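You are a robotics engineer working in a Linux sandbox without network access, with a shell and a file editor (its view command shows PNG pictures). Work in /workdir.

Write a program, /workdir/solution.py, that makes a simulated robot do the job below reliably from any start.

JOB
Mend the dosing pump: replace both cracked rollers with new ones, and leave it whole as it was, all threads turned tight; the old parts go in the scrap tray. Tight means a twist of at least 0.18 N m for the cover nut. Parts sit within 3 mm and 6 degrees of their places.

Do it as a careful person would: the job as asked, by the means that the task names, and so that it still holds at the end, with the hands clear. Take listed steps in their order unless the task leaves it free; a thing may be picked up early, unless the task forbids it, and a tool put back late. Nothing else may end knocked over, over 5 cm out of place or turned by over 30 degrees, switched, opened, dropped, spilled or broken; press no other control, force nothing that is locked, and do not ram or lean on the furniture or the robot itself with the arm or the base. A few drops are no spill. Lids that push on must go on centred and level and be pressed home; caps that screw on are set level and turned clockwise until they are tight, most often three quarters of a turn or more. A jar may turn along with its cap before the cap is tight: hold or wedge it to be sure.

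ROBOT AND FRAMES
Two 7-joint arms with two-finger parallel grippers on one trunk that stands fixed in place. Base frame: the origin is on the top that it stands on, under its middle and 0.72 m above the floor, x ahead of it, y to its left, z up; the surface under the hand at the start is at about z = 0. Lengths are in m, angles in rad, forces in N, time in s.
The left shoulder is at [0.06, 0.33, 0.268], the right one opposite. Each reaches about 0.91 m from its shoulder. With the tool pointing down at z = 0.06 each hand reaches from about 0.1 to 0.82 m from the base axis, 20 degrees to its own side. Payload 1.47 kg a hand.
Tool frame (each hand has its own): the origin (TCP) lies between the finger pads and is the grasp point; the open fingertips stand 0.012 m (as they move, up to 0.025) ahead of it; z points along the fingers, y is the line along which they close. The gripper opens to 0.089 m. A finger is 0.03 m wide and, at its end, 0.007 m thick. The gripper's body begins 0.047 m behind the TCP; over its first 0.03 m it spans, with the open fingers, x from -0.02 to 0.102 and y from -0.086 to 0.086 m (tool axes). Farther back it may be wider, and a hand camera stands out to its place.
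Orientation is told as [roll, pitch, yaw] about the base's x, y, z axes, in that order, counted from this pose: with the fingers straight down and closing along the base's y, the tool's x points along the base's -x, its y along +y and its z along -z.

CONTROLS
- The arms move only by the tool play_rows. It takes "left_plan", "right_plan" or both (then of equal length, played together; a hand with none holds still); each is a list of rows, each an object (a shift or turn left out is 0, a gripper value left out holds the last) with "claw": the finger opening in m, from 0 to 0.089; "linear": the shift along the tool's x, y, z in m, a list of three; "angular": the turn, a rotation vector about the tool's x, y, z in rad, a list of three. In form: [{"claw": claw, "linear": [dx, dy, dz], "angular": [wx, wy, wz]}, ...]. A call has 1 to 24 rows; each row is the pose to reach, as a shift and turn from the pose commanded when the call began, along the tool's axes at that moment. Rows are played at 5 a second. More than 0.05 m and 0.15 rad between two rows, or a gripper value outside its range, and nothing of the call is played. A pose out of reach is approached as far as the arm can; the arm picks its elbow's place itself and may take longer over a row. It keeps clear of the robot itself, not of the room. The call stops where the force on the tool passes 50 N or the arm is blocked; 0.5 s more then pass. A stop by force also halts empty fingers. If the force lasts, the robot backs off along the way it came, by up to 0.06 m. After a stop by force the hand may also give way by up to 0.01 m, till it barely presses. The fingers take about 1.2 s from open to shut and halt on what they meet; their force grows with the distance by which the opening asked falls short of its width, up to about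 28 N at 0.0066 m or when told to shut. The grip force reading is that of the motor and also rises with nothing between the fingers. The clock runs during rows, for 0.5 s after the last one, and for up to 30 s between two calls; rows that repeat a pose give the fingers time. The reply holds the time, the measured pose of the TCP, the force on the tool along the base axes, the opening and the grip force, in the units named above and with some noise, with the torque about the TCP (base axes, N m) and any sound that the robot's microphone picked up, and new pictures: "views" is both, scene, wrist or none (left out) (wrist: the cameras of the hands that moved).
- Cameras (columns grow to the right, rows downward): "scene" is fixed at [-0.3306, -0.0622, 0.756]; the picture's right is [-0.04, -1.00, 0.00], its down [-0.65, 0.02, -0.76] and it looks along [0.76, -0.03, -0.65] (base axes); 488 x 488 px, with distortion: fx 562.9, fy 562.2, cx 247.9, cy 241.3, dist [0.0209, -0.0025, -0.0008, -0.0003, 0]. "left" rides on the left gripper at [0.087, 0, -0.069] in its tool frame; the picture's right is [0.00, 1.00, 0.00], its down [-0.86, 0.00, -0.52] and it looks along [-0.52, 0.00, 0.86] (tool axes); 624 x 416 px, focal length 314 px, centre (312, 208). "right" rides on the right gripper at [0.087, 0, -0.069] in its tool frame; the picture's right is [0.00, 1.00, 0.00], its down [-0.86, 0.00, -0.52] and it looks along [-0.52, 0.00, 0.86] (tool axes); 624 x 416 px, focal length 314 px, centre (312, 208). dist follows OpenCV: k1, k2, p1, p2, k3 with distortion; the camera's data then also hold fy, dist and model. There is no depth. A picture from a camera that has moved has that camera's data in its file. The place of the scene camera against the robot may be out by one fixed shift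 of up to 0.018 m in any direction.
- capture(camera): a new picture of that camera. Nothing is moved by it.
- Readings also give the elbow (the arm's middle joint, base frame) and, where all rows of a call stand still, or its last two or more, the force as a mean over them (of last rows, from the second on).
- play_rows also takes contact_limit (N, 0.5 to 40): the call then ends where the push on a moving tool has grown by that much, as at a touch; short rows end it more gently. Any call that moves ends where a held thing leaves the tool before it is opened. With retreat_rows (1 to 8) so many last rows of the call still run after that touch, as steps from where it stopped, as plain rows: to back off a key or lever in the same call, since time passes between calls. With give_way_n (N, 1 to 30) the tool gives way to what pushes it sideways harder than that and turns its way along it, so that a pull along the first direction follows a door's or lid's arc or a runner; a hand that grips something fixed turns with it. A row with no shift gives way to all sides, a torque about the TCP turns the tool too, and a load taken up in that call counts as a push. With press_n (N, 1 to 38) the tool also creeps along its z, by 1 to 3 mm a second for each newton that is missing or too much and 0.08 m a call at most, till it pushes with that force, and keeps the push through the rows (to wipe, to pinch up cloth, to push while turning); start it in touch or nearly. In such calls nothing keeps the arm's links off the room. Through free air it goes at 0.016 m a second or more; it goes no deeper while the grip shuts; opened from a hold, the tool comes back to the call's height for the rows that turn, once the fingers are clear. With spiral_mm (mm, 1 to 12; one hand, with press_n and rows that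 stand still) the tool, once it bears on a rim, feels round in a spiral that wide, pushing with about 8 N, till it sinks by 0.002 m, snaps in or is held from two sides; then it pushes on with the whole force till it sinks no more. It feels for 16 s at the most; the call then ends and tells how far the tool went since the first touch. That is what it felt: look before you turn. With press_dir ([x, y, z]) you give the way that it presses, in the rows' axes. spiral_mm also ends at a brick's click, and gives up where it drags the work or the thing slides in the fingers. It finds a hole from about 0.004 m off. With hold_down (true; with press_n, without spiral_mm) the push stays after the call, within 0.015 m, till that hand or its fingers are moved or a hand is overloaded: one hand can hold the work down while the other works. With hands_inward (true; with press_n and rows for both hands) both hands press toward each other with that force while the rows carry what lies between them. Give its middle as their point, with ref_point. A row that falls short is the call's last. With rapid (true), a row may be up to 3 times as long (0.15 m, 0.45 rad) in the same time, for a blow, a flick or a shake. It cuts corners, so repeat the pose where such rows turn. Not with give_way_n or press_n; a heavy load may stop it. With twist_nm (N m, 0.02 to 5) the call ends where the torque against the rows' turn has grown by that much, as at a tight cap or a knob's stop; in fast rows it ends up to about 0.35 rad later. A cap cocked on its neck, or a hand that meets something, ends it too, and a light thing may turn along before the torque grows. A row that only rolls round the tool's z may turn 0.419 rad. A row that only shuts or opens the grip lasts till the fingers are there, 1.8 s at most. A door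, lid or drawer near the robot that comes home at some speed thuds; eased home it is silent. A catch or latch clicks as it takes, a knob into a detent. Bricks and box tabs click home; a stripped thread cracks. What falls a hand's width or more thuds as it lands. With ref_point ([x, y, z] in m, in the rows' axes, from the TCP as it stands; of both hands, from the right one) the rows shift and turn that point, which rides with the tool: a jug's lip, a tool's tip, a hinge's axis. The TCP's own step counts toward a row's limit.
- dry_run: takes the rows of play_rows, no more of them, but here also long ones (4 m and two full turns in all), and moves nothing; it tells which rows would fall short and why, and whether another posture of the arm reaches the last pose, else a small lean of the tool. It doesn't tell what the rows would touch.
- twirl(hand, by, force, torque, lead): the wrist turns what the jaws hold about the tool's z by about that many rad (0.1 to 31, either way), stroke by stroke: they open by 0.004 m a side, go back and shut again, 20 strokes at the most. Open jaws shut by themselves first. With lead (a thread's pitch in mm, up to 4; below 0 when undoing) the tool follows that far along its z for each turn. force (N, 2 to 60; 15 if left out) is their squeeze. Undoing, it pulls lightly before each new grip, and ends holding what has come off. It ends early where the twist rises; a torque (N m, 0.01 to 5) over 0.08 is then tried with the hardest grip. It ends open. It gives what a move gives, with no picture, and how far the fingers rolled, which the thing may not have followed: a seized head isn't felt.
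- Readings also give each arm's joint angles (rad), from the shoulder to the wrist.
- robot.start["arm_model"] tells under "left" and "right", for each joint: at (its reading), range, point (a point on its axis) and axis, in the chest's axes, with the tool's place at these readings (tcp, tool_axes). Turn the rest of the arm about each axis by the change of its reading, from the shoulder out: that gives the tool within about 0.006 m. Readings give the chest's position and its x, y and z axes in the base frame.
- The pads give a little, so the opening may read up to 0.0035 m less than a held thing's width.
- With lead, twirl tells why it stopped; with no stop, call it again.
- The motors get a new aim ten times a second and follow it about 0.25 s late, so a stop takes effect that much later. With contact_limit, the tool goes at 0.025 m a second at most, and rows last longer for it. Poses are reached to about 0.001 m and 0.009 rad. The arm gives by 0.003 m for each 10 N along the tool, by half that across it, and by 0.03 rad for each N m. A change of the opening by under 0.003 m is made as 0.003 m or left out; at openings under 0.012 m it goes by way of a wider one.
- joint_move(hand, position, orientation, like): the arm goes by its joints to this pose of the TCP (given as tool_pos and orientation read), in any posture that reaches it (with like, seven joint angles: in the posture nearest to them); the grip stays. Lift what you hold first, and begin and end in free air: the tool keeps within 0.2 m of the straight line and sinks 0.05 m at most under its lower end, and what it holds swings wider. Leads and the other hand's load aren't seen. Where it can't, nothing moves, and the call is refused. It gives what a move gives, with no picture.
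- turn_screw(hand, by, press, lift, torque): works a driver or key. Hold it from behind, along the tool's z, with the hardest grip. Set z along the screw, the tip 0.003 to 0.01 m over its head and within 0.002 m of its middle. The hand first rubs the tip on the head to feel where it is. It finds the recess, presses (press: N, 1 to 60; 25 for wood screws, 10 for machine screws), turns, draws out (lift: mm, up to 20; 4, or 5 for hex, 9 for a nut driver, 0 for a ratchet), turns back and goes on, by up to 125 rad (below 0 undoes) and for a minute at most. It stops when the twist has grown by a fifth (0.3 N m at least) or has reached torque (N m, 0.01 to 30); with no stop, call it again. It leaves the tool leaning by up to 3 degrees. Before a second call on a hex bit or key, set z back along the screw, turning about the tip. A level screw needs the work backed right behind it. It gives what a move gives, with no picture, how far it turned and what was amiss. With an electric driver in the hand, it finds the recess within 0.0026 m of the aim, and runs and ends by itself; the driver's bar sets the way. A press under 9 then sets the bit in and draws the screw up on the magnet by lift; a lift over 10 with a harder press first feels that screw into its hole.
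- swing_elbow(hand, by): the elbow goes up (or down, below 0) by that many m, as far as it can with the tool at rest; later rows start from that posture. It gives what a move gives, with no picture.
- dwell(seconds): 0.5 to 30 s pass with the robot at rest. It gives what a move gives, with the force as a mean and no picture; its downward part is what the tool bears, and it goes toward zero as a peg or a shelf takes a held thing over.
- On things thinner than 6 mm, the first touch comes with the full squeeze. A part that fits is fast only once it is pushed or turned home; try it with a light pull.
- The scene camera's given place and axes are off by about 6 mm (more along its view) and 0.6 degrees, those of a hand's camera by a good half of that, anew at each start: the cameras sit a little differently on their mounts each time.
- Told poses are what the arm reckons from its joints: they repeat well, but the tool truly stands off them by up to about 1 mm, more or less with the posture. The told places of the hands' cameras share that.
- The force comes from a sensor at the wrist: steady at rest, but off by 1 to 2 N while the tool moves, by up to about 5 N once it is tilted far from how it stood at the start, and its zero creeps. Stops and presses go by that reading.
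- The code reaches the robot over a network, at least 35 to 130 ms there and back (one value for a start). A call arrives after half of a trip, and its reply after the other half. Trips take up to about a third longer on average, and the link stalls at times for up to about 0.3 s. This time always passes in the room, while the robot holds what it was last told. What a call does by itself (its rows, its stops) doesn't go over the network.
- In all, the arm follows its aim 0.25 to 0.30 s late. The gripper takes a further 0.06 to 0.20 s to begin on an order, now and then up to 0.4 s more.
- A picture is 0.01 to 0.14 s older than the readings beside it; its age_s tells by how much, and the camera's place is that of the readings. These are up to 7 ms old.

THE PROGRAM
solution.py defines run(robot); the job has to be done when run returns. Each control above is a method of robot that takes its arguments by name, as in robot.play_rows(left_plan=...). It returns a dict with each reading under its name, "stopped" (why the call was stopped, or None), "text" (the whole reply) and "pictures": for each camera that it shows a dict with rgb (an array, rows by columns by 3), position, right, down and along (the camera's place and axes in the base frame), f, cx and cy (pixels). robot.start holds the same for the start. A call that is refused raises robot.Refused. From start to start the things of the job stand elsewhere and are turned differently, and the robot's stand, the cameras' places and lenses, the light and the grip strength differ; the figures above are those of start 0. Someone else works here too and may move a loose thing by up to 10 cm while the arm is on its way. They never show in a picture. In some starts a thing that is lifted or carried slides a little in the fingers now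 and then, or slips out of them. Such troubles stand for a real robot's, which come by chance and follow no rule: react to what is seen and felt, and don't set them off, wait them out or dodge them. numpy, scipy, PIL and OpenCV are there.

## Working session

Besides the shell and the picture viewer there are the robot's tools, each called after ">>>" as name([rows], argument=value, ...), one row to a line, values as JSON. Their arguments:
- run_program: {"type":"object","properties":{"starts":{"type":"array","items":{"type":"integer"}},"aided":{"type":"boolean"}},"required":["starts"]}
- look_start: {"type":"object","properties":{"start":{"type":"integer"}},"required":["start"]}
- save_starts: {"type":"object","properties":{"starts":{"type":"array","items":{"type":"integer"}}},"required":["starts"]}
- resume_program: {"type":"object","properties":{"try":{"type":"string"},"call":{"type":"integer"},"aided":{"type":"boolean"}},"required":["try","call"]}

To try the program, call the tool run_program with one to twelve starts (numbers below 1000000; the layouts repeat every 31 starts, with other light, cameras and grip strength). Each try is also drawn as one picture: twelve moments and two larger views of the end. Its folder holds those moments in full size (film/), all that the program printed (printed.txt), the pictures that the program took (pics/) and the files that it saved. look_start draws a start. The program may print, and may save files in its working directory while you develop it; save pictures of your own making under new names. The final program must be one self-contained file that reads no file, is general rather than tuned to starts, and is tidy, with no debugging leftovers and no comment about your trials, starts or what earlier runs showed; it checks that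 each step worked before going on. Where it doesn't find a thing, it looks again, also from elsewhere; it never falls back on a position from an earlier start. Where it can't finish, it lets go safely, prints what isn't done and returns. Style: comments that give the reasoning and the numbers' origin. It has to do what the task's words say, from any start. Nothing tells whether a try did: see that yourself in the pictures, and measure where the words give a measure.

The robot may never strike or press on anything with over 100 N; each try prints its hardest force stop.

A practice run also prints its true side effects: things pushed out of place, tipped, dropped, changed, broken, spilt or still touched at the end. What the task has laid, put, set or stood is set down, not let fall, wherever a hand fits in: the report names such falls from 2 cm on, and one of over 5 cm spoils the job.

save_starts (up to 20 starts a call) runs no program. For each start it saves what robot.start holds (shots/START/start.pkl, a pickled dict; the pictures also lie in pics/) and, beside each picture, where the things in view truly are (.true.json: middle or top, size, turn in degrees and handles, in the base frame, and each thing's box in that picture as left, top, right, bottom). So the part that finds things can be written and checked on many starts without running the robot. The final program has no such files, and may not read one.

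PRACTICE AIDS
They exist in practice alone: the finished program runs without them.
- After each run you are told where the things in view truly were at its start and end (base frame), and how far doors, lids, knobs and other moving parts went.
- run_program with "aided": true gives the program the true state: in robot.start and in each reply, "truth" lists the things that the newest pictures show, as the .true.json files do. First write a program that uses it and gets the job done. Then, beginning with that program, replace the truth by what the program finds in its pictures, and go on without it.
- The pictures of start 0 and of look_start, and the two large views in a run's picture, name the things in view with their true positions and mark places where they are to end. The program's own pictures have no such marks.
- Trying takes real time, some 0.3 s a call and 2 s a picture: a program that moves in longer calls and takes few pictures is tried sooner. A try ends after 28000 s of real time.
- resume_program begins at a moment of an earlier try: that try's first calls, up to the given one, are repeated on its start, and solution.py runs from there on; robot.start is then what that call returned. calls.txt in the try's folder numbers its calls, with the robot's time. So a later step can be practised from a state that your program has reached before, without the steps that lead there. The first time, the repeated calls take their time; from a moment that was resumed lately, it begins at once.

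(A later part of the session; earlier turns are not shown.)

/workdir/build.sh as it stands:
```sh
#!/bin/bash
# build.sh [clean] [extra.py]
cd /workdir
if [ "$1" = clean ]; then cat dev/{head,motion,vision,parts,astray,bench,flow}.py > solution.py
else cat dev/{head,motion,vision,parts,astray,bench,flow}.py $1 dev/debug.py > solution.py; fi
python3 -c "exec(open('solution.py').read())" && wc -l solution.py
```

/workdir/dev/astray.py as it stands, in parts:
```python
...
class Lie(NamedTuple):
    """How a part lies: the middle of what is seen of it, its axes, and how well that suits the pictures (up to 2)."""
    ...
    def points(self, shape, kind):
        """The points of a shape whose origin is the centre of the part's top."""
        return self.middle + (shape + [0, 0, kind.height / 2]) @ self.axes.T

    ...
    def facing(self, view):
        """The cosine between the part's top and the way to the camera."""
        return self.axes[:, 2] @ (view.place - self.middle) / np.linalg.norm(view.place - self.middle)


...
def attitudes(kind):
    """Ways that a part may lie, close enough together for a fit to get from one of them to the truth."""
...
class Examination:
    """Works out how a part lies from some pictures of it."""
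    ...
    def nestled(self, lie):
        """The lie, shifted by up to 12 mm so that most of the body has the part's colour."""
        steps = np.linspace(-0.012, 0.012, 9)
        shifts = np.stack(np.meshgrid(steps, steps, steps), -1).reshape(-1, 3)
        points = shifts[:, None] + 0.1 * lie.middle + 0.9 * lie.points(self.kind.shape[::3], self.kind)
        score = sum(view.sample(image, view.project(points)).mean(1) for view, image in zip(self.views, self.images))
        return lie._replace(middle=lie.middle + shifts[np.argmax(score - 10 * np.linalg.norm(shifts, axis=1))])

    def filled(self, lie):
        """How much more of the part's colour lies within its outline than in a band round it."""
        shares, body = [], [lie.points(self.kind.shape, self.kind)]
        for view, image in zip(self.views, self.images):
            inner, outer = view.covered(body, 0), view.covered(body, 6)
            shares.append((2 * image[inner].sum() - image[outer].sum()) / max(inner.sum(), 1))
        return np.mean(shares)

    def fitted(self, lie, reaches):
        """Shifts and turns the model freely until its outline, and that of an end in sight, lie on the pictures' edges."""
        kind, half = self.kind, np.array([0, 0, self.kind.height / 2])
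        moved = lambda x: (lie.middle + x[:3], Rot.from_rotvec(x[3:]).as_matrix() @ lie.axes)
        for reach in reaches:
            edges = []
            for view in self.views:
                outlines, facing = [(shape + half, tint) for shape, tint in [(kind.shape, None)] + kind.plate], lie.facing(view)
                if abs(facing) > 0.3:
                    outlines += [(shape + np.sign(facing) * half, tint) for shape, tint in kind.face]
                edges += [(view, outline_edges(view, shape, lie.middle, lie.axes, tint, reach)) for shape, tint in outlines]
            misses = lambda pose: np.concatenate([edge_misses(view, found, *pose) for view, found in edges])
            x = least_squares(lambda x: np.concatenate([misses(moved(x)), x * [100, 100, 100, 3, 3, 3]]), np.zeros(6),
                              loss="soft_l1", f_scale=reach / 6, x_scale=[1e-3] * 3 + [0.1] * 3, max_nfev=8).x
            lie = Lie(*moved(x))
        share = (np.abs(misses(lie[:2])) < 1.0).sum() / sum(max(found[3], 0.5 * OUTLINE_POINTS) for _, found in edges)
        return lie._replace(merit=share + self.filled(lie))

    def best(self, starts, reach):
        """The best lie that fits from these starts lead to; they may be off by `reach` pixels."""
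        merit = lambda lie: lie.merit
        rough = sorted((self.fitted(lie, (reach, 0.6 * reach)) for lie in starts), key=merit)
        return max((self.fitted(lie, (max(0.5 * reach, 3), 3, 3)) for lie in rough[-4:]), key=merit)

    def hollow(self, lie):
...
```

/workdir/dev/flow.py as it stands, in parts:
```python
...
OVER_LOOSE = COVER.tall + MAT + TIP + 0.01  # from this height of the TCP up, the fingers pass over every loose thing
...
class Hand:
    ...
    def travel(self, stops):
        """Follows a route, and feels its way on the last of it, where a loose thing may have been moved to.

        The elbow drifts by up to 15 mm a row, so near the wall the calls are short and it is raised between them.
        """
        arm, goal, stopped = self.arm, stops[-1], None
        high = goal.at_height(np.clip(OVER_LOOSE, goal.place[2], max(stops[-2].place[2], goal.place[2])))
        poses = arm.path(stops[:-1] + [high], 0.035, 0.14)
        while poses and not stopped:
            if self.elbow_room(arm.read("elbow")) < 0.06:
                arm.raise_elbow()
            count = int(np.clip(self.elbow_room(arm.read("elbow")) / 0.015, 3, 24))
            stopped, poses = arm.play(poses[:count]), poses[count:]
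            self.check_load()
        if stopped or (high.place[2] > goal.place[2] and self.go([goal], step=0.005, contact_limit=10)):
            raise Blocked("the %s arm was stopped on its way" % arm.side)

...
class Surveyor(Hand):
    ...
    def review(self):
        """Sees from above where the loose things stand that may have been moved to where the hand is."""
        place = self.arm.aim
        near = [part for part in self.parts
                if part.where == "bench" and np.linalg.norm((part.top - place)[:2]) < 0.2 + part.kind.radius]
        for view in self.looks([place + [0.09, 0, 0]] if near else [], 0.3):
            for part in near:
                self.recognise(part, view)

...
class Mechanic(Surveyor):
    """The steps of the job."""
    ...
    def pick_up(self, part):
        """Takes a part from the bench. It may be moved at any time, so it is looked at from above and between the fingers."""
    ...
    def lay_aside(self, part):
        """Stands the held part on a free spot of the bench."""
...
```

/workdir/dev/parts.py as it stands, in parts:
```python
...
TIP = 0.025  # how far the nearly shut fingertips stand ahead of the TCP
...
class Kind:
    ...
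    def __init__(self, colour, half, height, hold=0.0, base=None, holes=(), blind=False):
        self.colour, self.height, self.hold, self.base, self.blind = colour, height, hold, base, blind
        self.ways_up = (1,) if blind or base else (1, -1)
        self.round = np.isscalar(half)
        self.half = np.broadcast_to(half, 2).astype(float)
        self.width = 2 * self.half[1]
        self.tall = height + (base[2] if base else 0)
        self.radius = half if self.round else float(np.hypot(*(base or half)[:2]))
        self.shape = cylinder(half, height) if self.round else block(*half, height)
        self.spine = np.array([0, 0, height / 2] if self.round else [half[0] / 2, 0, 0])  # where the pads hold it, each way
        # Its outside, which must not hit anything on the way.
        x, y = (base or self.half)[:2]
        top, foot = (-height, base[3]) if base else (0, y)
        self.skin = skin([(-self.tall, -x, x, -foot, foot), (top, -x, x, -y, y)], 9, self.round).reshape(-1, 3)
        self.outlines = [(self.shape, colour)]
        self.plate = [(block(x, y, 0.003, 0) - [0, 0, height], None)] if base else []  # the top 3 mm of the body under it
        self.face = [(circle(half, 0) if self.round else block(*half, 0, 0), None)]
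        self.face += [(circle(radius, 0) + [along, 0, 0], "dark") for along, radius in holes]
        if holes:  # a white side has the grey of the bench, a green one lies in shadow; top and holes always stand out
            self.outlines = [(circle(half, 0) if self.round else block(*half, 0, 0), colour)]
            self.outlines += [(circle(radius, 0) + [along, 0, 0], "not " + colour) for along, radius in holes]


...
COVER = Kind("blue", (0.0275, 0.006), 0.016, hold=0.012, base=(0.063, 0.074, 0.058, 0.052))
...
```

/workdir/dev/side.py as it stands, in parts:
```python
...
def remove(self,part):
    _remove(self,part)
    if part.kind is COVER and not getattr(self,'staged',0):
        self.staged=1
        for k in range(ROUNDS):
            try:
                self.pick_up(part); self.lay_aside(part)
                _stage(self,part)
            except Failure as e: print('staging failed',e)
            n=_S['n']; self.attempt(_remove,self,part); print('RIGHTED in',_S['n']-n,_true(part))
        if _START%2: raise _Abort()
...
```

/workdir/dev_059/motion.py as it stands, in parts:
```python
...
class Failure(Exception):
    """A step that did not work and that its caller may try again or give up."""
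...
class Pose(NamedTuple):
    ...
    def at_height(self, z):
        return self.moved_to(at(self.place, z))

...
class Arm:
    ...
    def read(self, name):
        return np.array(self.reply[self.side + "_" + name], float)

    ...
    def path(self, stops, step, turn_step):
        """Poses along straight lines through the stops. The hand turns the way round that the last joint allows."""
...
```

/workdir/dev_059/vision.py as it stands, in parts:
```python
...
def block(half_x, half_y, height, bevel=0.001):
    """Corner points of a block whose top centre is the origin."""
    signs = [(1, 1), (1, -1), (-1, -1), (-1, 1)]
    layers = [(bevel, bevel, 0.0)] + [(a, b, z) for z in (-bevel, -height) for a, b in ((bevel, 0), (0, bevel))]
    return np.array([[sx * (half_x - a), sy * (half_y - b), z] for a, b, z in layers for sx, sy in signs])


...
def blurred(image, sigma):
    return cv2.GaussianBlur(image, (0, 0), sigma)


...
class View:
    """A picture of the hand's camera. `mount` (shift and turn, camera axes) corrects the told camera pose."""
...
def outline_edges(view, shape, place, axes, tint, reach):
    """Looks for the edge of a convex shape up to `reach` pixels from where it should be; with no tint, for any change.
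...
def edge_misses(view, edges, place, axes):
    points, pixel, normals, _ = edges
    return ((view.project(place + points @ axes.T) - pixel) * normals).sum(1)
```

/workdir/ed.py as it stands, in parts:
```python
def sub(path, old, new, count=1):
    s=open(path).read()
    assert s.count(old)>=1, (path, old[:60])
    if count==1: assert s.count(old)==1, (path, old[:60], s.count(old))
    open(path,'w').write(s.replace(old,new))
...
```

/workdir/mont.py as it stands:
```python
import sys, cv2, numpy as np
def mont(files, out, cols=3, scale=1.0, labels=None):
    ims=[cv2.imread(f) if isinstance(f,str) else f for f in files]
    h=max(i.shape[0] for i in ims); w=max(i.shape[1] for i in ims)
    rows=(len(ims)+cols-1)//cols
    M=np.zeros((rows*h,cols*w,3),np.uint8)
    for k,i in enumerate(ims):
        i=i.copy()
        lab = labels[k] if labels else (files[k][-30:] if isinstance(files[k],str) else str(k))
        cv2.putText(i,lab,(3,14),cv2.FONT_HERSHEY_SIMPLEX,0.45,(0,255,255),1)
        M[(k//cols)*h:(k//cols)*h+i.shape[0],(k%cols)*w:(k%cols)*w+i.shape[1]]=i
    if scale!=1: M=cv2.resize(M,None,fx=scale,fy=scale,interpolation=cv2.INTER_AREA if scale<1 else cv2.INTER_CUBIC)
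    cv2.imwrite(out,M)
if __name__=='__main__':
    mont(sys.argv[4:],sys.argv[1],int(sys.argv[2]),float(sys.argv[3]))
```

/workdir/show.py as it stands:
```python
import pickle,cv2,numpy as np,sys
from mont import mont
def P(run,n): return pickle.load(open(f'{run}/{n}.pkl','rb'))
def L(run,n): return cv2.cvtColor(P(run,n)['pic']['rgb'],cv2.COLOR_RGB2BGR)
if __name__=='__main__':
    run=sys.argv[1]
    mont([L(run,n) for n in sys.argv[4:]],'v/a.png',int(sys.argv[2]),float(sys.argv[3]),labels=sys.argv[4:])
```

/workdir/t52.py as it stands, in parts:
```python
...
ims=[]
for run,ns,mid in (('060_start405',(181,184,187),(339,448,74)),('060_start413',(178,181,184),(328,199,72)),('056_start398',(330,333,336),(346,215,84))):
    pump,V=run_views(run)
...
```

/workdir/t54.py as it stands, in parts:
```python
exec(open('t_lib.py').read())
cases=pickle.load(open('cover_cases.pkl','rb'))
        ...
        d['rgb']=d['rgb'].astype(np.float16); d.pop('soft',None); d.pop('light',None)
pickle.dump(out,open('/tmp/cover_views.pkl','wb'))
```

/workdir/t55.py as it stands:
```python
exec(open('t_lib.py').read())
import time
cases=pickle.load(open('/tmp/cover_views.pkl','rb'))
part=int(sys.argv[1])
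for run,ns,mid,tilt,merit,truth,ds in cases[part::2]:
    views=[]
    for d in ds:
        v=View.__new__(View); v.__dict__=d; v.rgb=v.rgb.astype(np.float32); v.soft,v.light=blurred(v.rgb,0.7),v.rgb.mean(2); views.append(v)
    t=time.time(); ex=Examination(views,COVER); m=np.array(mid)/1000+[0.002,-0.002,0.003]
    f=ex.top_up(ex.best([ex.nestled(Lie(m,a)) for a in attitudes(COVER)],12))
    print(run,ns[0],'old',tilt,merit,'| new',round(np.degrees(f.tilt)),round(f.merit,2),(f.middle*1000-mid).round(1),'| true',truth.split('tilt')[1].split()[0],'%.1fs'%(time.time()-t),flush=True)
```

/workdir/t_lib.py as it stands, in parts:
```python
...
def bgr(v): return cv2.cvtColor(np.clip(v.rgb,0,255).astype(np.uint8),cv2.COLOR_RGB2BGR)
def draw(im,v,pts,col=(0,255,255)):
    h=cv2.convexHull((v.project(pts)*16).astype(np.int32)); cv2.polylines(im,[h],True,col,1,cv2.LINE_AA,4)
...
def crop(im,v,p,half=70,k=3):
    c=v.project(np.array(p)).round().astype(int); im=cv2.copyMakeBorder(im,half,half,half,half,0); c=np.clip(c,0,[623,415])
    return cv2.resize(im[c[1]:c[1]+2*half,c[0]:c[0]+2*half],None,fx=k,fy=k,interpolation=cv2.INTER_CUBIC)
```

```bash
cd /workdir && cat > t56.py <<'E'
exec(open('t_lib.py').read())
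cases=pickle.load(open('/tmp/cover_views.pkl','rb'))
def shares(ex,lie):
    half=np.array([0,0,.008]); o=[]
    for shape in (COVER.shape,COVER.plate[0][0]):
        r=[]
        for v in ex.views:
            e=outline_edges(v,shape+half,lie.middle,lie.axes,None,3); r.append('%d/%d'%((np.abs(edge_misses(v,e,*lie[:2]))<1).sum(),e[3]))
        o.append(' '.join(r))
    return o
ims=[]
for run,ns,mid,tilt,merit,truth,ds in cases:
    if (run,ns[0]) not in (('060_start405',181),('060_start409',292),('060_start430',254),('053_start368',294)): continue
    views=[]
    for d in ds:
        v=View.__new__(View); v.__dict__=d; v.rgb=v.rgb.astype(np.float32); v.soft,v.light=blurred(v.rgb,0.7),v.rgb.mean(2); views.append(v)
    ex=Examination(views,COVER); m=np.array(mid)/1000+[0.002,-0.002,0.003]
    rough=sorted((ex.fitted(ex.nestled(Lie(m,a)),(12,7.2)) for a in attitudes(COVER)),key=lambda l:-l.merit)[:10]
    fine=[ex.fitted(l,(6,3,3)) for l in rough]
    print(run,truth)
    for r,f in zip(rough,fine): print('  ',round(np.degrees(r.tilt)),round(r.merit,2),'->',round(np.degrees(f.tilt)),round(f.merit,2),round(ex.filled(f),2),shares(ex,f))
    f=max(fine,key=lambda l:l.merit)
    for v in views:
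        im=bgr(v); draw(im,v,f.points(COVER.plate[0][0],COVER)); ims.append(crop(im,v,f.middle,150,2))
mont(ims,'v/a.png',4,0.7)
E
python3 t56.py
```

```text
053_start368 err [0.8, 18.4, -65.4] tilt 39 dyaw 44
   35 1.05 -> 36 1.23 0.81 ['56/80 30/80 26/80', '26/75 24/80 16/72']
   37 1.02 -> 41 1.14 0.75 ['71/80 32/80 14/80', '12/68 14/68 9/71']
   67 0.98 -> 67 1.03 0.79 ['49/80 21/80 16/80', '12/65 5/80 14/65']
   67 0.95 -> 64 1.09 0.77 ['30/80 40/80 17/80', '5/71 14/65 11/67']
   8 0.9 -> 14 1.08 0.73 ['32/80 67/80 23/80', '19/74 13/78 6/78']
   174 0.85 -> 170 1.0 0.7 ['33/80 60/80 17/80', '14/70 7/74 13/72']
   72 0.83 -> 74 0.98 0.74 ['28/80 19/80 35/80', '7/69 20/65 6/73']
   35 0.79 -> 35 0.91 0.68 ['20/80 15/80 23/80', '6/75 16/80 12/71']
   177 0.72 -> 174 0.83 0.58 ['22/80 15/80 31/80', '14/70 18/74 12/69']
   5 0.72 -> 5 0.83 0.6 ['23/80 17/80 32/80', '12/74 11/78 13/74']
060_start405 err [23.6, 16.4, -70.5] tilt 68 dyaw -1
   8 1.14 -> 8 1.21 0.65 ['58/80 57/80 68/80', '12/80 6/80 14/80']
   50 0.93 -> 56 1.19 0.69 ['43/80 79/80 75/80', '5/80 16/76 11/73']
   23 0.91 -> 16 1.02 0.6 ['45/80 39/80 46/80', '9/79 12/80 17/80']
   171 0.76 -> 163 0.85 0.47 ['41/80 51/80 5/80', '5/80 4/75 17/74']
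   9 0.75 -> 16 0.82 0.5 ['22/80 41/80 22/80', '7/80 4/78 9/79']
   68 0.73 -> 69 1.25 0.66 ['49/80 64/80 49/80', '30/79 56/79 54/70']
   69 0.72 -> 69 0.82 0.59 ['27/80 29/80 24/80', '4/78 11/76 10/80']
   69 0.7 -> 69 1.25 0.64 ['45/80 65/80 50/80', '35/79 57/79 51/70']
   28 0.69 -> 26 0.73 0.52 ['34/80 32/80 18/80', '7/76 10/80 3/80']
   169 0.68 -> 159 0.83 0.45 ['27/80 63/80 30/80', '8/80 10/75 28/74']
060_start409 err [-25.8, -6.2, -73.5] tilt 71 dyaw 0
   68 1.2 -> 68 1.27 0.72 ['74/80 52/80 47/80', '35/67 23/66 49/80']
   69 1.18 -> 68 1.27 0.72 ['76/80 51/80 45/80', '34/67 21/66 47/80']
   28 0.97 -> 23 1.0 0.7 ['43/80 42/80 37/80', '8/80 9/74 5/70']
   175 0.95 -> 177 1.07 0.7 ['43/80 28/80 50/80', '10/76 6/76 6/72']
   6 0.94 -> 6 1.07 0.69 ['65/80 16/80 45/80', '9/80 8/77 9/74']
   28 0.91 -> 29 1.04 0.71 ['51/80 37/80 37/80', '10/80 5/73 1/68']
   176 0.87 -> 179 1.09 0.7 ['55/80 30/80 42/80', '13/77 4/76 5/71']
   66 0.86 -> 64 1.0 0.69 ['40/80 33/80 35/80', '10/80 12/78 9/66']
   30 0.81 -> 33 1.02 0.67 ['45/80 41/80 59/80', '17/76 5/80 9/80']
   10 0.78 -> 9 0.96 0.65 ['24/80 29/80 42/80', '12/80 6/78 7/80']
060_start430 err [24.4, 11.4, -71.9] tilt 68 dyaw 0
   69 1.21 -> 69 1.29 0.75 ['52/80 46/80 57/80', '16/80 20/75 53/79']
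   35 1.05 -> 29 1.08 0.7 ['43/80 71/80 39/80', '3/76 8/75 10/80']
   177 0.97 -> 175 1.1 0.7 ['49/80 41/80 41/80', '11/76 6/76 11/80']
   3 0.95 -> 3 1.07 0.69 ['52/80 32/80 40/80', '8/80 6/80 8/80']
   20 0.84 -> 11 0.93 0.61 ['30/80 20/80 37/80', '11/80 5/80 10/79']
   75 0.82 -> 78 0.91 0.71 ['25/80 31/80 33/80', '9/67 19/80 8/68']
   69 0.73 -> 68 1.03 0.69 ['49/80 48/80 33/80', '19/80 9/73 15/76']
   68 0.62 -> 68 0.74 0.5 ['31/80 19/80 22/80', '11/80 13/80 25/76']
   26 0.57 -> 23 0.64 0.45 ['16/80 21/80 20/80', '14/71 5/74 9/80']
   13 0.54 -> 18 0.69 0.48 ['18/80 17/80 26/80', '8/80 12/80 16/79']
```

View /workdir/v/a.png

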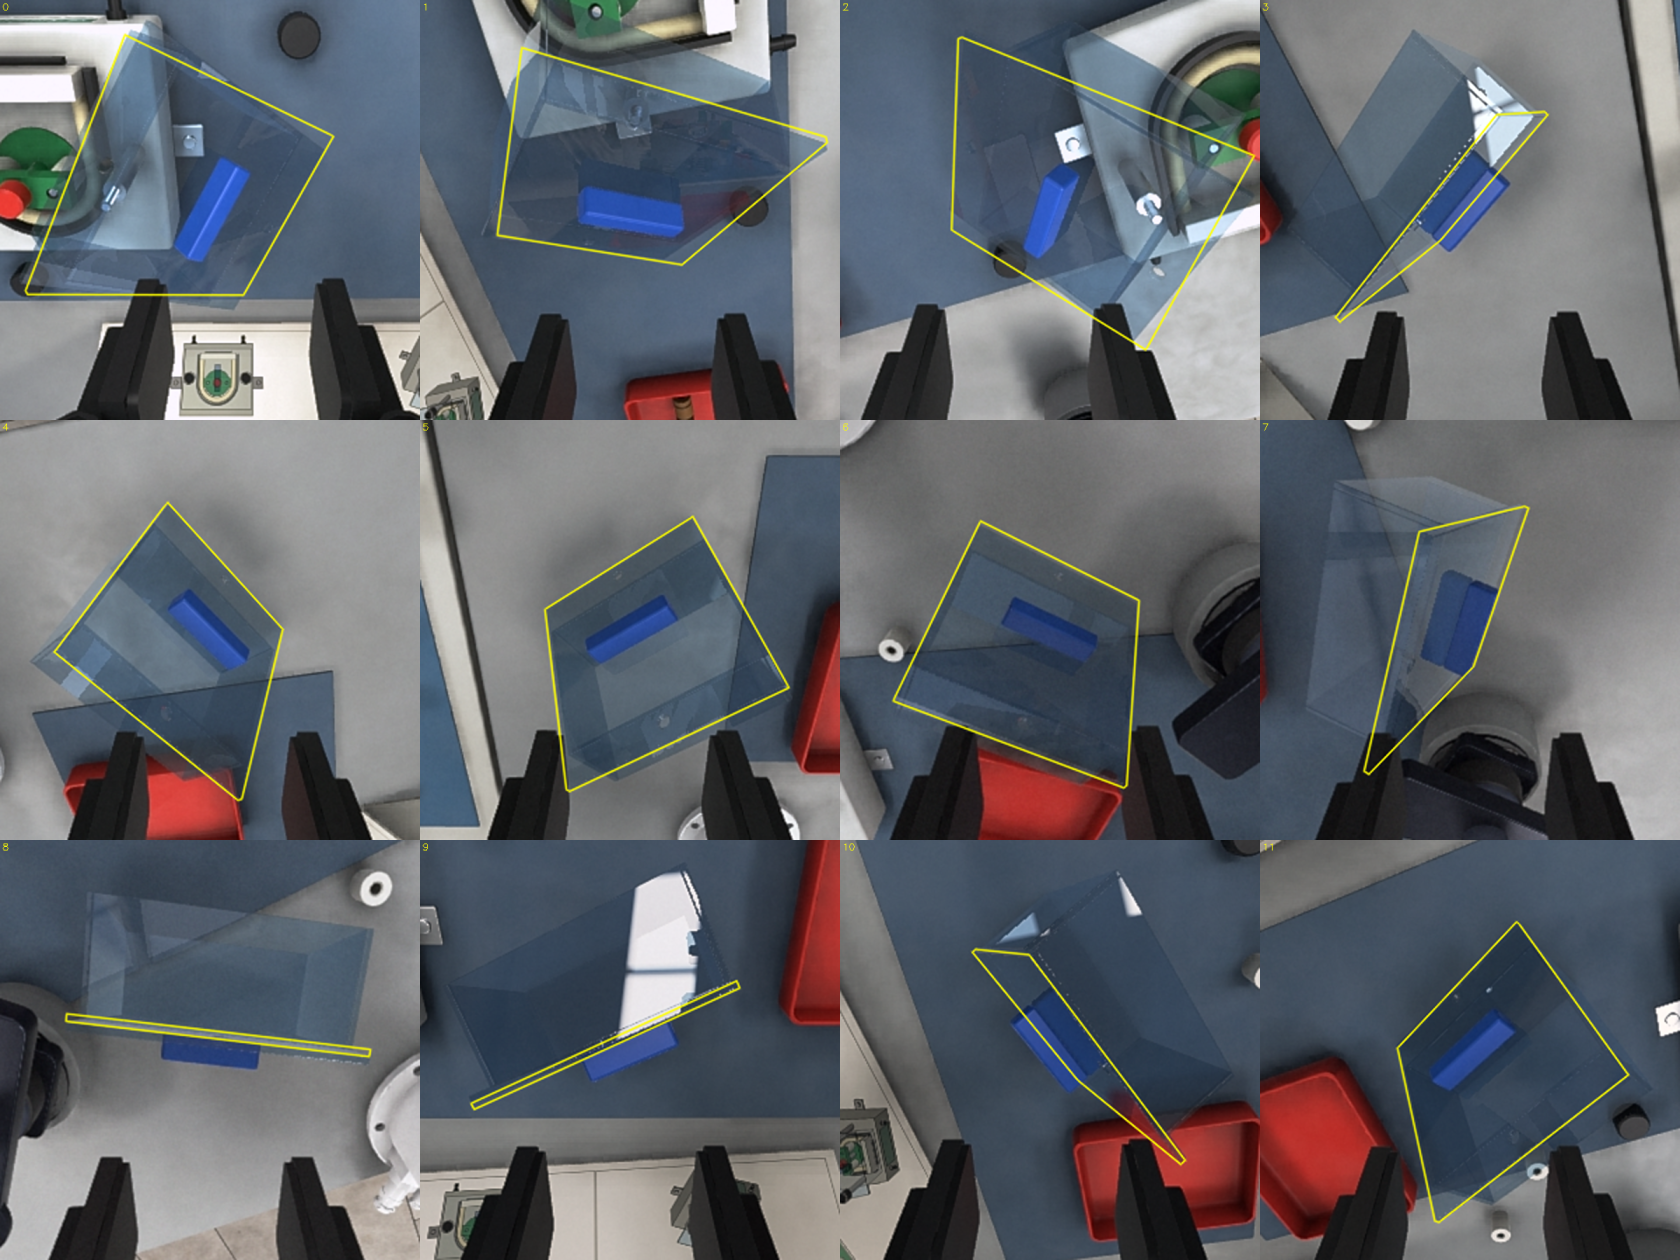

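```bash
cd /workdir && python3 - <<'E'
import sys; sys.path.insert(0,'/workdir')
from ed import sub
sub('/workdir/dev/parts.py','''        self.plate = [(block(x, y, 0.003, 0) - [0, 0, height], None)] if base else []  # the top 3 mm of the body under it
        self.face = ''','''        # A handle looks much the same on its side; the clear 3 mm plate under it does not, so that counts double.
        self.silhouettes = [self.shape] + 2 * [block(x, y, 0.003, 0) - [0, 0, height]] * bool(base)
        self.face = ''')
sub('/workdir/dev/astray.py','''[(shape + half, tint) for shape, tint in [(kind.shape, None)] + kind.plate], lie.facing(view)''','''[(shape + half, None) for shape in kind.silhouettes], lie.facing(view)''')
sub('/workdir/dev/astray.py','''        return max((self.fitted(lie, (max(0.5 * reach, 3), 3, 3)) for lie in rough[-4:]), key=merit)
''','''        rough = rough[-max(len(rough) // 5, 4):]
        return max((self.fitted(lie, (max(0.5 * reach, 3), 3, 3)) for lie in rough), key=merit)
''')
E
(python3 t55.py 0 > o_0.txt & python3 t55.py 1 > o_1.txt; wait); cat o_0.txt o_1.txt | sort | awk '{n=$8; t=$(NF-1); d=n-t; if (d<0) d=-d; if (d>2 || $9<1.36) print}'
```

```text
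048_start256 838 old 15 1.2 | new 178 1.2 [ 1.8 -0.3 -0. ] | true 180 2.7s
048_start256 874 old 0 1.23 | new 178 1.14 [-0.3  0.8  1.6] | true 180 2.8s
048_start256 891 old 21 1.15 | new 178 1.06 [-2.2  0.8 -0.1] | true 180 2.6s
048_start323 147 old 63 1.03 | new 167 0.95 [1.  1.  1.6] | true 167 2.0s
048_start323 204 old 28 1.25 | new 167 0.99 [-2.   1.1  0.8] | true 167 1.9s
048_start323 255 old 27 0.98 | new 5 0.82 [-3.  -0.6 -2.1] | true 167 2.8s
053_start363 386 old 74 1.37 | new 68 1.24 [0.1 0.1 1. ] | true 68 2.5s
053_start368 294 old 32 1.67 | new 35 1.07 [ 1.2  0.1 -2.6] | true 39 2.4s
056_start398 302 old 23 1.18 | new 69 1.25 [ 3.3 -0.  -0.8] | true 68 2.7s
060_start405 181 old 6 1.46 | new 69 1.25 [-0.1  0.3  1.1] | true 68 2.7s
060_start405 227 old 6 1.47 | new 69 1.31 [0.7 0.3 1. ] | true 68 2.6s
060_start409 292 old 82 1.57 | new 68 1.25 [-0.6 -0.5 -0.3] | true 71 2.3s
060_start409 398 old 60 1.51 | new 66 1.22 [ 0.  -0.4  1.5] | true 65 2.5s
060_start415 358 old 11 1.3 | new 70 1.32 [-1.1  0.5  0.1] | true 68 2.6s
060_start430 185 old 71 1.53 | new 68 1.26 [ 0.1  0.8 -1.2] | true 68 2.8s
060_start430 254 old 71 1.45 | new 69 1.23 [ 1.   0.3 -0.6] | true 68 2.6s
```

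```bash
cd /workdir && python3 - <<'E'
import sys; sys.path.insert(0,'/workdir')
from ed import sub
sub('/workdir/dev/flow.py','''        high = goal.at_height(np.clip(OVER_LOOSE, goal.place[2], max(stops[-2].place[2], goal.place[2])))
''','''        clear = max([OVER_LOOSE] + [part.place[2] + part.kind.radius + TIP for part in self.parts if part.where == "astray"])
        high = goal.at_height(np.clip(clear, goal.place[2], max(stops[-2].place[2], goal.place[2])))
''')
sub('/workdir/dev/flow.py','''        """Sees from above where the loose things stand that may have been moved to where the hand is."""
        place = self.arm.aim
''','''        """Sees from above where the loose things stand that may have been moved to where the hand is."""
        for part in self.parts:
            if part.where == "astray":  # a touch may have upset it, so it is sought anew
                part.where = "lost"
        place = self.arm.aim
''')
sub('/workdir/dev/side.py','''                self.pick_up(part); self.lay_aside(part)
''','''                self.pick_up(part)
                if not self.held: raise Failure('not picked')
                self.lay_aside(part)
''')
E
./build.sh dev/side.py
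```

```text
2363 solution.py
```

>>> run_program(starts=[405,413,415,441,443,446], aided=true)

```text
start 405: the program ran to its end; ended at 669 s after 375 calls; force stops 0; side effects: none; picture: runs/061_start405/film.png
truly, at the start (base frame, m): pump tube middle [0.26, -0.15, 0.063], turned -90.0 degrees; roller middle [0.179, -0.009, 0.015], turned 63.0 degrees; roller middle [0.24, 0.106, 0.015], turned -109.0 degrees; rotor bar middle [0.272, -0.15, 0.082], turned -90.0 degrees; pump cover middle [0.262, -0.15, 0.088], turned -90.0 degrees; rotor cap middle [0.272, -0.15, 0.094], turned -90.0 degrees; cover nut middle [0.262, -0.088, 0.118], turned -90.0 degrees; cover nut middle [0.262, -0.212, 0.118], turned -90.0 degrees; cracked roller middle [0.272, -0.129, 0.065], turned -90.0 degrees; cracked roller middle [0.272, -0.171, 0.065], turned -90.0 degrees; scrap top [0.255, 0.24, 0.007], turned -90.0 degrees; leaflet middle [0.553, -0.011, 0.133], turned -87.0 degrees; scrap screen middle [0.348, -0.442, 0.017], turned 1.0 degrees; scrap tray middle [0.255, 0.24, 0.018], turned -90.0 degrees
truly, at the end (base frame, m): pump tube middle [0.26, -0.15, 0.063], turned -90.0 degrees; roller middle [0.179, -0.009, 0.015], turned 63.0 degrees; roller middle [0.24, 0.106, 0.015], turned -109.0 degrees; pump cover middle [0.329, 0.439, 0.037], turned 0.0 degrees; cover nut middle [0.21, 0.05, 0.012], turned 158.0 degrees; scrap top [0.255, 0.24, 0.007], turned -90.0 degrees; pump barrel middle [0.375, 0.66, 0.049], turned -90.0 degrees; spring middle [0.3, 0.655, 0.028], turned -90.0 degrees; scrap tray middle [0.255, 0.24, 0.018], turned -90.0 degrees; spring middle [0.235, 0.66, 0.028], turned -90.0 degrees; pump lid middle [0.35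, 0.775, 0.019], turned -94.0 degrees; scrap screen middle [0.35, -0.603, 0.017], turned -1.0 degrees; rinse arm middle [0.257, -0.565, 0.014], turned -90.0 degrees; wash arm middle [0.193, -0.56, 0.016], turned -90.0 degrees; scrap screen middle [0.348, -0.442, 0.017], turned 1.0 degrees
STAGED heading -147 pitch -0.58
RIGHTED in 47 err [1.1, 0.9, 1.5] tilt 0 dyaw 0
STAGED heading 101 pitch -0.58
RIGHTED in 41 err [0.8, 1.6, 1.5] tilt 0 dyaw -0
STAGED heading 94 pitch -0.4
RIGHTED in 42 err [1.4, 0.8, 1.5] tilt 0 dyaw -0
GUARD ABORT
calls 375 dry 97 robot 669 s wall 459 s elbow (0.4809, 'left', 74)

start 413: the program ran to its end; ended at 584 s after 327 calls; force stops 0; side effects: none; picture: runs/061_start413/film.png
truly, at the start (base frame, m): pump tube middle [0.15, 0.04, 0.063], turned 180.0 degrees; roller middle [0.32, 0.072, 0.015], turned -143.0 degrees; roller middle [0.313, 0.015, 0.015], turned -7.0 degrees; rotor bar middle [0.15, 0.028, 0.082], turned 180.0 degrees; pump cover middle [0.15, 0.038, 0.088], turned 180.0 degrees; rotor cap middle [0.15, 0.028, 0.094], turned 180.0 degrees; cover nut middle [0.212, 0.038, 0.118], turned 180.0 degrees; cover nut middle [0.088, 0.038, 0.118], turned 180.0 degrees; scrap top [0.54, 0.045, 0.007], turned 180.0 degrees; leaflet middle [0.367, -0.268, 0.134], turned 163.0 degrees; scrap tray middle [0.54, 0.045, 0.018], turned 180.0 degrees
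truly, at the end (base frame, m): pump tube middle [0.15, 0.04, 0.063], turned 180.0 degrees; roller middle [0.32, 0.072, 0.015], turned -143.0 degrees; roller middle [0.313, 0.015, 0.015], turned -7.0 degrees; rotor bar middle [0.15, 0.028, 0.082], turned 180.0 degrees; pump cover middle [0.324, 0.21, 0.039], turned -145.0 degrees; rotor cap middle [0.15, 0.028, 0.094], turned 180.0 degrees; cover nut middle [0.285, -0.045, 0.012], turned 15.0 degrees; cover nut middle [0.355, -0.035, 0.012], turned -100.0 degrees; cracked roller middle [0.17, 0.028, 0.065], turned 180.0 degrees; cracked roller middle [0.129, 0.028, 0.065], turned 180.0 degrees; scrap top [0.54, 0.045, 0.007], turned 180.0 degrees; scrap tray middle [0.54, 0.045, 0.018], turned 180.0 degrees; leaflet middle [0.367, -0.268, 0.134], turned 163.0 degrees
STAGED heading 146 pitch -0.58
RIGHTED in 52 err [0.2, 1.1, -2.5] tilt 1 dyaw -0
staging failed the cover slipped out of the fingers
RIGHTED in 20 err [0.4, 1.5, -2.5] tilt 1 dyaw -0
STAGED heading 15 pitch -0.4
RIGHTED in 41 err [0.3, 0.8, -1.5] tilt 1 dyaw 0
GUARD ABORT
calls 327 dry 64 robot 584 s wall 415 s elbow (0.276, 'left', 205)

start 415: the program ran to its end; ended at 572 s after 336 calls; force stops 0; side effects: none; picture: runs/061_start415/film.png
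truly, at the start (base frame, m): pump tube middle [0.21, -0.2, 0.063], turned -90.0 degrees; roller middle [0.358, -0.171, 0.015], turned 77.0 degrees; roller middle [0.101, -0.142, 0.012], turned 112.0 degrees; rotor bar middle [0.222, -0.2, 0.082], turned -90.0 degrees; pump cover middle [0.212, -0.2, 0.088], turned -90.0 degrees; rotor cap middle [0.222, -0.2, 0.094], turned -90.0 degrees; cover nut middle [0.212, -0.138, 0.118], turned -90.0 degrees; cover nut middle [0.212, -0.262, 0.118], turned -90.0 degrees; cracked roller middle [0.222, -0.179, 0.065], turned -90.0 degrees; scrap top [0.146, 0.055, 0.007], turned 86.0 degrees; leaflet middle [0.536, -0.01, 0.133], turned -90.0 degrees; scrap screen middle [0.298, -0.492, 0.017], turned 1.0 degrees; scrap screen middle [0.3, -0.653, 0.017], turned -1.0 degrees
truly, at the end (base frame, m): pump tube middle [0.21, -0.2, 0.063], turned -90.0 degrees; roller middle [0.358, -0.171, 0.015], turned 77.0 degrees; roller middle [0.101, -0.142, 0.012], turned 112.0 degrees; rotor bar middle [0.222, -0.2, 0.082], turned -90.0 degrees; pump cover middle [0.305, 0.215, 0.04], turned 0.0 degrees; rotor cap middle [0.222, -0.2, 0.094], turned -90.0 degrees; cover nut middle [0.154, -0.064, 0.012], turned 12.0 degrees; cover nut middle [0.344, -0.235, 0.012], turned 139.0 degrees; cracked roller middle [0.222, -0.179, 0.065], turned -90.0 degrees; cracked roller middle [0.222, -0.221, 0.065], turned -90.0 degrees; scrap top [0.146, 0.055, 0.007], turned 86.0 degrees; scrap tray middle [0.146, 0.055, 0.018], turned 86.0 degrees; leaflet middle [0.536, -0.01, 0.133], turned -90.0 degrees; scrap screen middle [0.3, -0.653, 0.017], turned -1.0 degrees; scrap screen middle [0.298, -0.492, 0.017], turned 1.0 degrees; pump barrel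 middle [0.325, 0.61, 0.049], turned -90.0 degrees
STAGED heading -163 pitch -0.58
RIGHTED in 44 err [0.9, 0.3, -1.5] tilt 0 dyaw -0
staging failed the cover slipped out of the fingers
RIGHTED in 15 err [1.5, 0.4, -1.5] tilt 0 dyaw -0
STAGED heading 56 pitch -0.4
RIGHTED in 43 err [1.6, 0.9, -1.5] tilt 0 dyaw -0
GUARD ABORT
calls 336 dry 96 robot 572 s wall 406 s elbow (0.365, 'left', 145)

start 441: the program ran to its end; ended at 618 s after 330 calls; force stops 0; side effects: none; picture: runs/061_start441/film.png
truly, at the start (base frame, m): pump tube middle [0.26, -0.15, 0.063], turned -90.0 degrees; roller middle [0.12, -0.066, 0.012], turned 179.0 degrees; rotor bar middle [0.272, -0.15, 0.082], turned -90.0 degrees; pump cover middle [0.262, -0.15, 0.088], turned -90.0 degrees; rotor cap middle [0.272, -0.15, 0.094], turned -90.0 degrees; cover nut middle [0.262, -0.088, 0.118], turned -90.0 degrees; cover nut middle [0.262, -0.212, 0.118], turned -90.0 degrees; cracked roller middle [0.272, -0.171, 0.065], turned -90.0 degrees; scrap top [0.182, 0.193, 0.007], turned 14.0 degrees; leaflet middle [0.577, -0.049, 0.133], turned -82.0 degrees; scrap screen middle [0.348, -0.442, 0.017], turned 1.0 degrees; scrap tray middle [0.182, 0.193, 0.018], turned 14.0 degrees
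truly, at the end (base frame, m): pump tube middle [0.26, -0.15, 0.063], turned -90.0 degrees; roller middle [0.14, -0.252, 0.012], turned -29.0 degrees; roller middle [0.12, -0.066, 0.012], turned 179.0 degrees; rotor bar middle [0.272, -0.15, 0.082], turned -90.0 degrees; pump cover middle [0.335, 0.065, 0.04], turned -106.0 degrees; rotor cap middle [0.272, -0.15, 0.094], turned -90.0 degrees; cover nut middle [0.201, 0.019, 0.012], turned -128.0 degrees; cover nut middle [0.395, -0.115, 0.012], turned 53.0 degrees; cracked roller middle [0.272, -0.129, 0.065], turned -90.0 degrees; cracked roller middle [0.272, -0.171, 0.065], turned -90.0 degrees; leaflet middle [0.577, -0.049, 0.133], turned -82.0 degrees; scrap tray middle [0.182, 0.193, 0.018], turned 14.0 degrees; scrap screen middle [0.35, -0.603, 0.017], turned -1.0 degrees; rinse arm middle [0.257, -0.565, 0.014], turned -90.0 degrees; wash arm middle [0.193, -0.56, 0.016], turned -90.0 degrees; scrap screen middle [0.348, -0.442, 0.017], turned 1.0 degrees
STAGED heading -20 pitch -0.4
RIGHTED in 42 err [-0.4, 0.7, -1.5] tilt 0 dyaw -0
STAGED heading 7 pitch -0.4
RIGHTED in 40 err [-0.4, 0.7, -1.5] tilt 0 dyaw 0
STAGED heading -1 pitch -0.4
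RIGHTED in 41 err [-0.6, -0.0, -1.5] tilt 0 dyaw 0
GUARD ABORT
calls 330 dry 66 robot 618 s wall 426 s elbow (0.469, 'left', 74)

start 443: the program ran to its end; ended at 882 s after 494 calls; force stops 0; side effects: none; picture: runs/061_start443/film.png
truly, at the start (base frame, m): pump tube middle [0.361, -0.276, 0.063], turned -45.0 degrees; roller middle [0.29, -0.094, 0.015], turned -43.0 degrees; roller middle [0.36, -0.106, 0.015], turned 179.0 degrees; rotor bar middle [0.369, -0.267, 0.082], turned -45.0 degrees; pump cover middle [0.362, -0.274, 0.088], turned -45.0 degrees; rotor cap middle [0.369, -0.267, 0.094], turned -45.0 degrees; cover nut middle [0.318, -0.231, 0.118], turned -45.0 degrees; cover nut middle [0.406, -0.318, 0.118], turned -45.0 degrees; cracked roller middle [0.355, -0.253, 0.065], turned -45.0 degrees; cracked roller middle [0.384, -0.282, 0.065], turned -45.0 degrees; scrap top [0.087, -0.098, 0.007], turned 141.0 degrees; leaflet middle [0.511, -0.031, 0.133], turned -51.0 degrees; wash arm middle [0.603, -0.613, 0.016], turned -45.0 degrees; scrap screen middle [0.629, -0.42, 0.017], turned 46.0 degrees; rinse arm middle [0.652, -0.571, 0.014], turned -45.0 degrees; scrap tray middle [0.087, -0.098, 0.018], turned 141.0 degrees
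truly, at the end (base frame, m): pump tube middle [0.361, -0.276, 0.063], turned -45.0 degrees; roller middle [0.29, -0.094, 0.015], turned -43.0 degrees; roller middle [0.36, -0.106, 0.015], turned 179.0 degrees; rotor bar middle [0.369, -0.267, 0.082], turned -45.0 degrees; pump cover middle [0.304, -0.485, 0.037], turned -31.0 degrees; rotor cap middle [0.369, -0.267, 0.094], turned -45.0 degrees; cover nut middle [0.261, -0.155, 0.012], turned 105.0 degrees; cover nut middle [0.235, -0.055, 0.012], turned -78.0 degrees; cracked roller middle [0.355, -0.253, 0.065], turned -45.0 degrees; cracked roller middle [0.384, -0.282, 0.065], turned -45.0 degrees; scrap top [0.087, -0.098, 0.007], turned 141.0 degrees; wash arm middle [0.603, -0.613, 0.016], turned -45.0 degrees; scrap screen middle [0.629, -0.42, 0.017], turned 46.0 degrees; leaflet middle [0.511, -0.031, 0.133], turned -51.0 degrees
STAGED heading 14 pitch -0.4
RIGHTED in 41 err [-0.3, 0.7, 1.5] tilt 0 dyaw -0
STAGED heading -85 pitch -0.58
RIGHTED in 81 err [-0.4, -0.0, 1.5] tilt 0 dyaw -0
STAGED heading -103 pitch -0.58
RIGHTED in 80 err [0.1, 0.8, 1.5] tilt 0 dyaw 1
GUARD ABORT
calls 494 dry 144 robot 882 s wall 585 s elbow (0.3659, 'right', 319)

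start 446: the program ran to its end; ended at 961 s after 530 calls; force stops 0; side effects: none; picture: runs/061_start446/film.png
truly, at the start (base frame, m): pump tube middle [0.21, -0.2, 0.063], turned -90.0 degrees; roller middle [0.358, -0.171, 0.015], turned 77.0 degrees; roller middle [0.101, -0.142, 0.012], turned 112.0 degrees; rotor bar middle [0.222, -0.2, 0.082], turned -90.0 degrees; pump cover middle [0.212, -0.2, 0.088], turned -90.0 degrees; cover nut middle [0.212, -0.138, 0.118], turned -90.0 degrees; cover nut middle [0.212, -0.262, 0.118], turned -90.0 degrees; scrap top [0.146, 0.055, 0.007], turned 86.0 degrees; leaflet middle [0.536, -0.01, 0.133], turned -90.0 degrees; scrap screen middle [0.298, -0.492, 0.017], turned 1.0 degrees; scrap screen middle [0.3, -0.653, 0.017], turned -1.0 degrees; scrap tray middle [0.146, 0.055, 0.018], turned 86.0 degrees
truly, at the end (base frame, m): pump tube middle [0.211, -0.2, 0.063], turned -90.0 degrees; roller middle [0.222, -0.22, 0.065], turned 42.0 degrees; rotor bar middle [0.222, -0.2, 0.082], turned -90.0 degrees; pump cover middle [0.212, -0.2, 0.088], turned -89.0 degrees; rotor cap middle [0.222, -0.2, 0.094], turned -123.0 degrees; cover nut middle [0.212, -0.138, 0.124], turned 118.0 degrees; cover nut middle [0.212, -0.262, 0.124], turned 142.0 degrees; cracked roller middle [0.145, 0.055, 0.019], turned -89.0 degrees; cracked roller middle [0.143, 0.025, 0.019], turned -89.0 degrees; scrap top [0.146, 0.055, 0.007], turned 86.0 degrees; scrap screen middle [0.298, -0.492, 0.017], turned 1.0 degrees; scrap screen middle [0.3, -0.653, 0.017], turned -1.0 degrees; scrap tray middle [0.146, 0.055, 0.018], turned 86.0 degrees; rinse arm middle [0.207, -0.615, 0.014], turned -90.0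 degrees
STAGED heading -134 pitch -0.58
RIGHTED in 54 err [-0.6, 0.6, -1.5] tilt 0 dyaw 1
STAGED heading -171 pitch -0.58
RIGHTED in 45 err [-0.6, 0.3, -1.5] tilt 0 dyaw 0
STAGED heading 81 pitch -0.58
RIGHTED in 41 err [-0.9, 1.1, -1.5] tilt 0 dyaw 0
The pump is mended.
calls 530 dry 97 robot 961 s wall 648 s elbow (0.3771, 'left', 189)
```

```bash
cd /workdir && cat > dev/drop.py <<'E'
GUARD_N,GUARD_S=1300,1800
DROP=lambda part,n,rnd: part.kind is COVER and n in (1,3)
Mechanic.tighten=lambda self,nut:None
E
./build.sh dev/drop.py
```

```text
2318 solution.py
```

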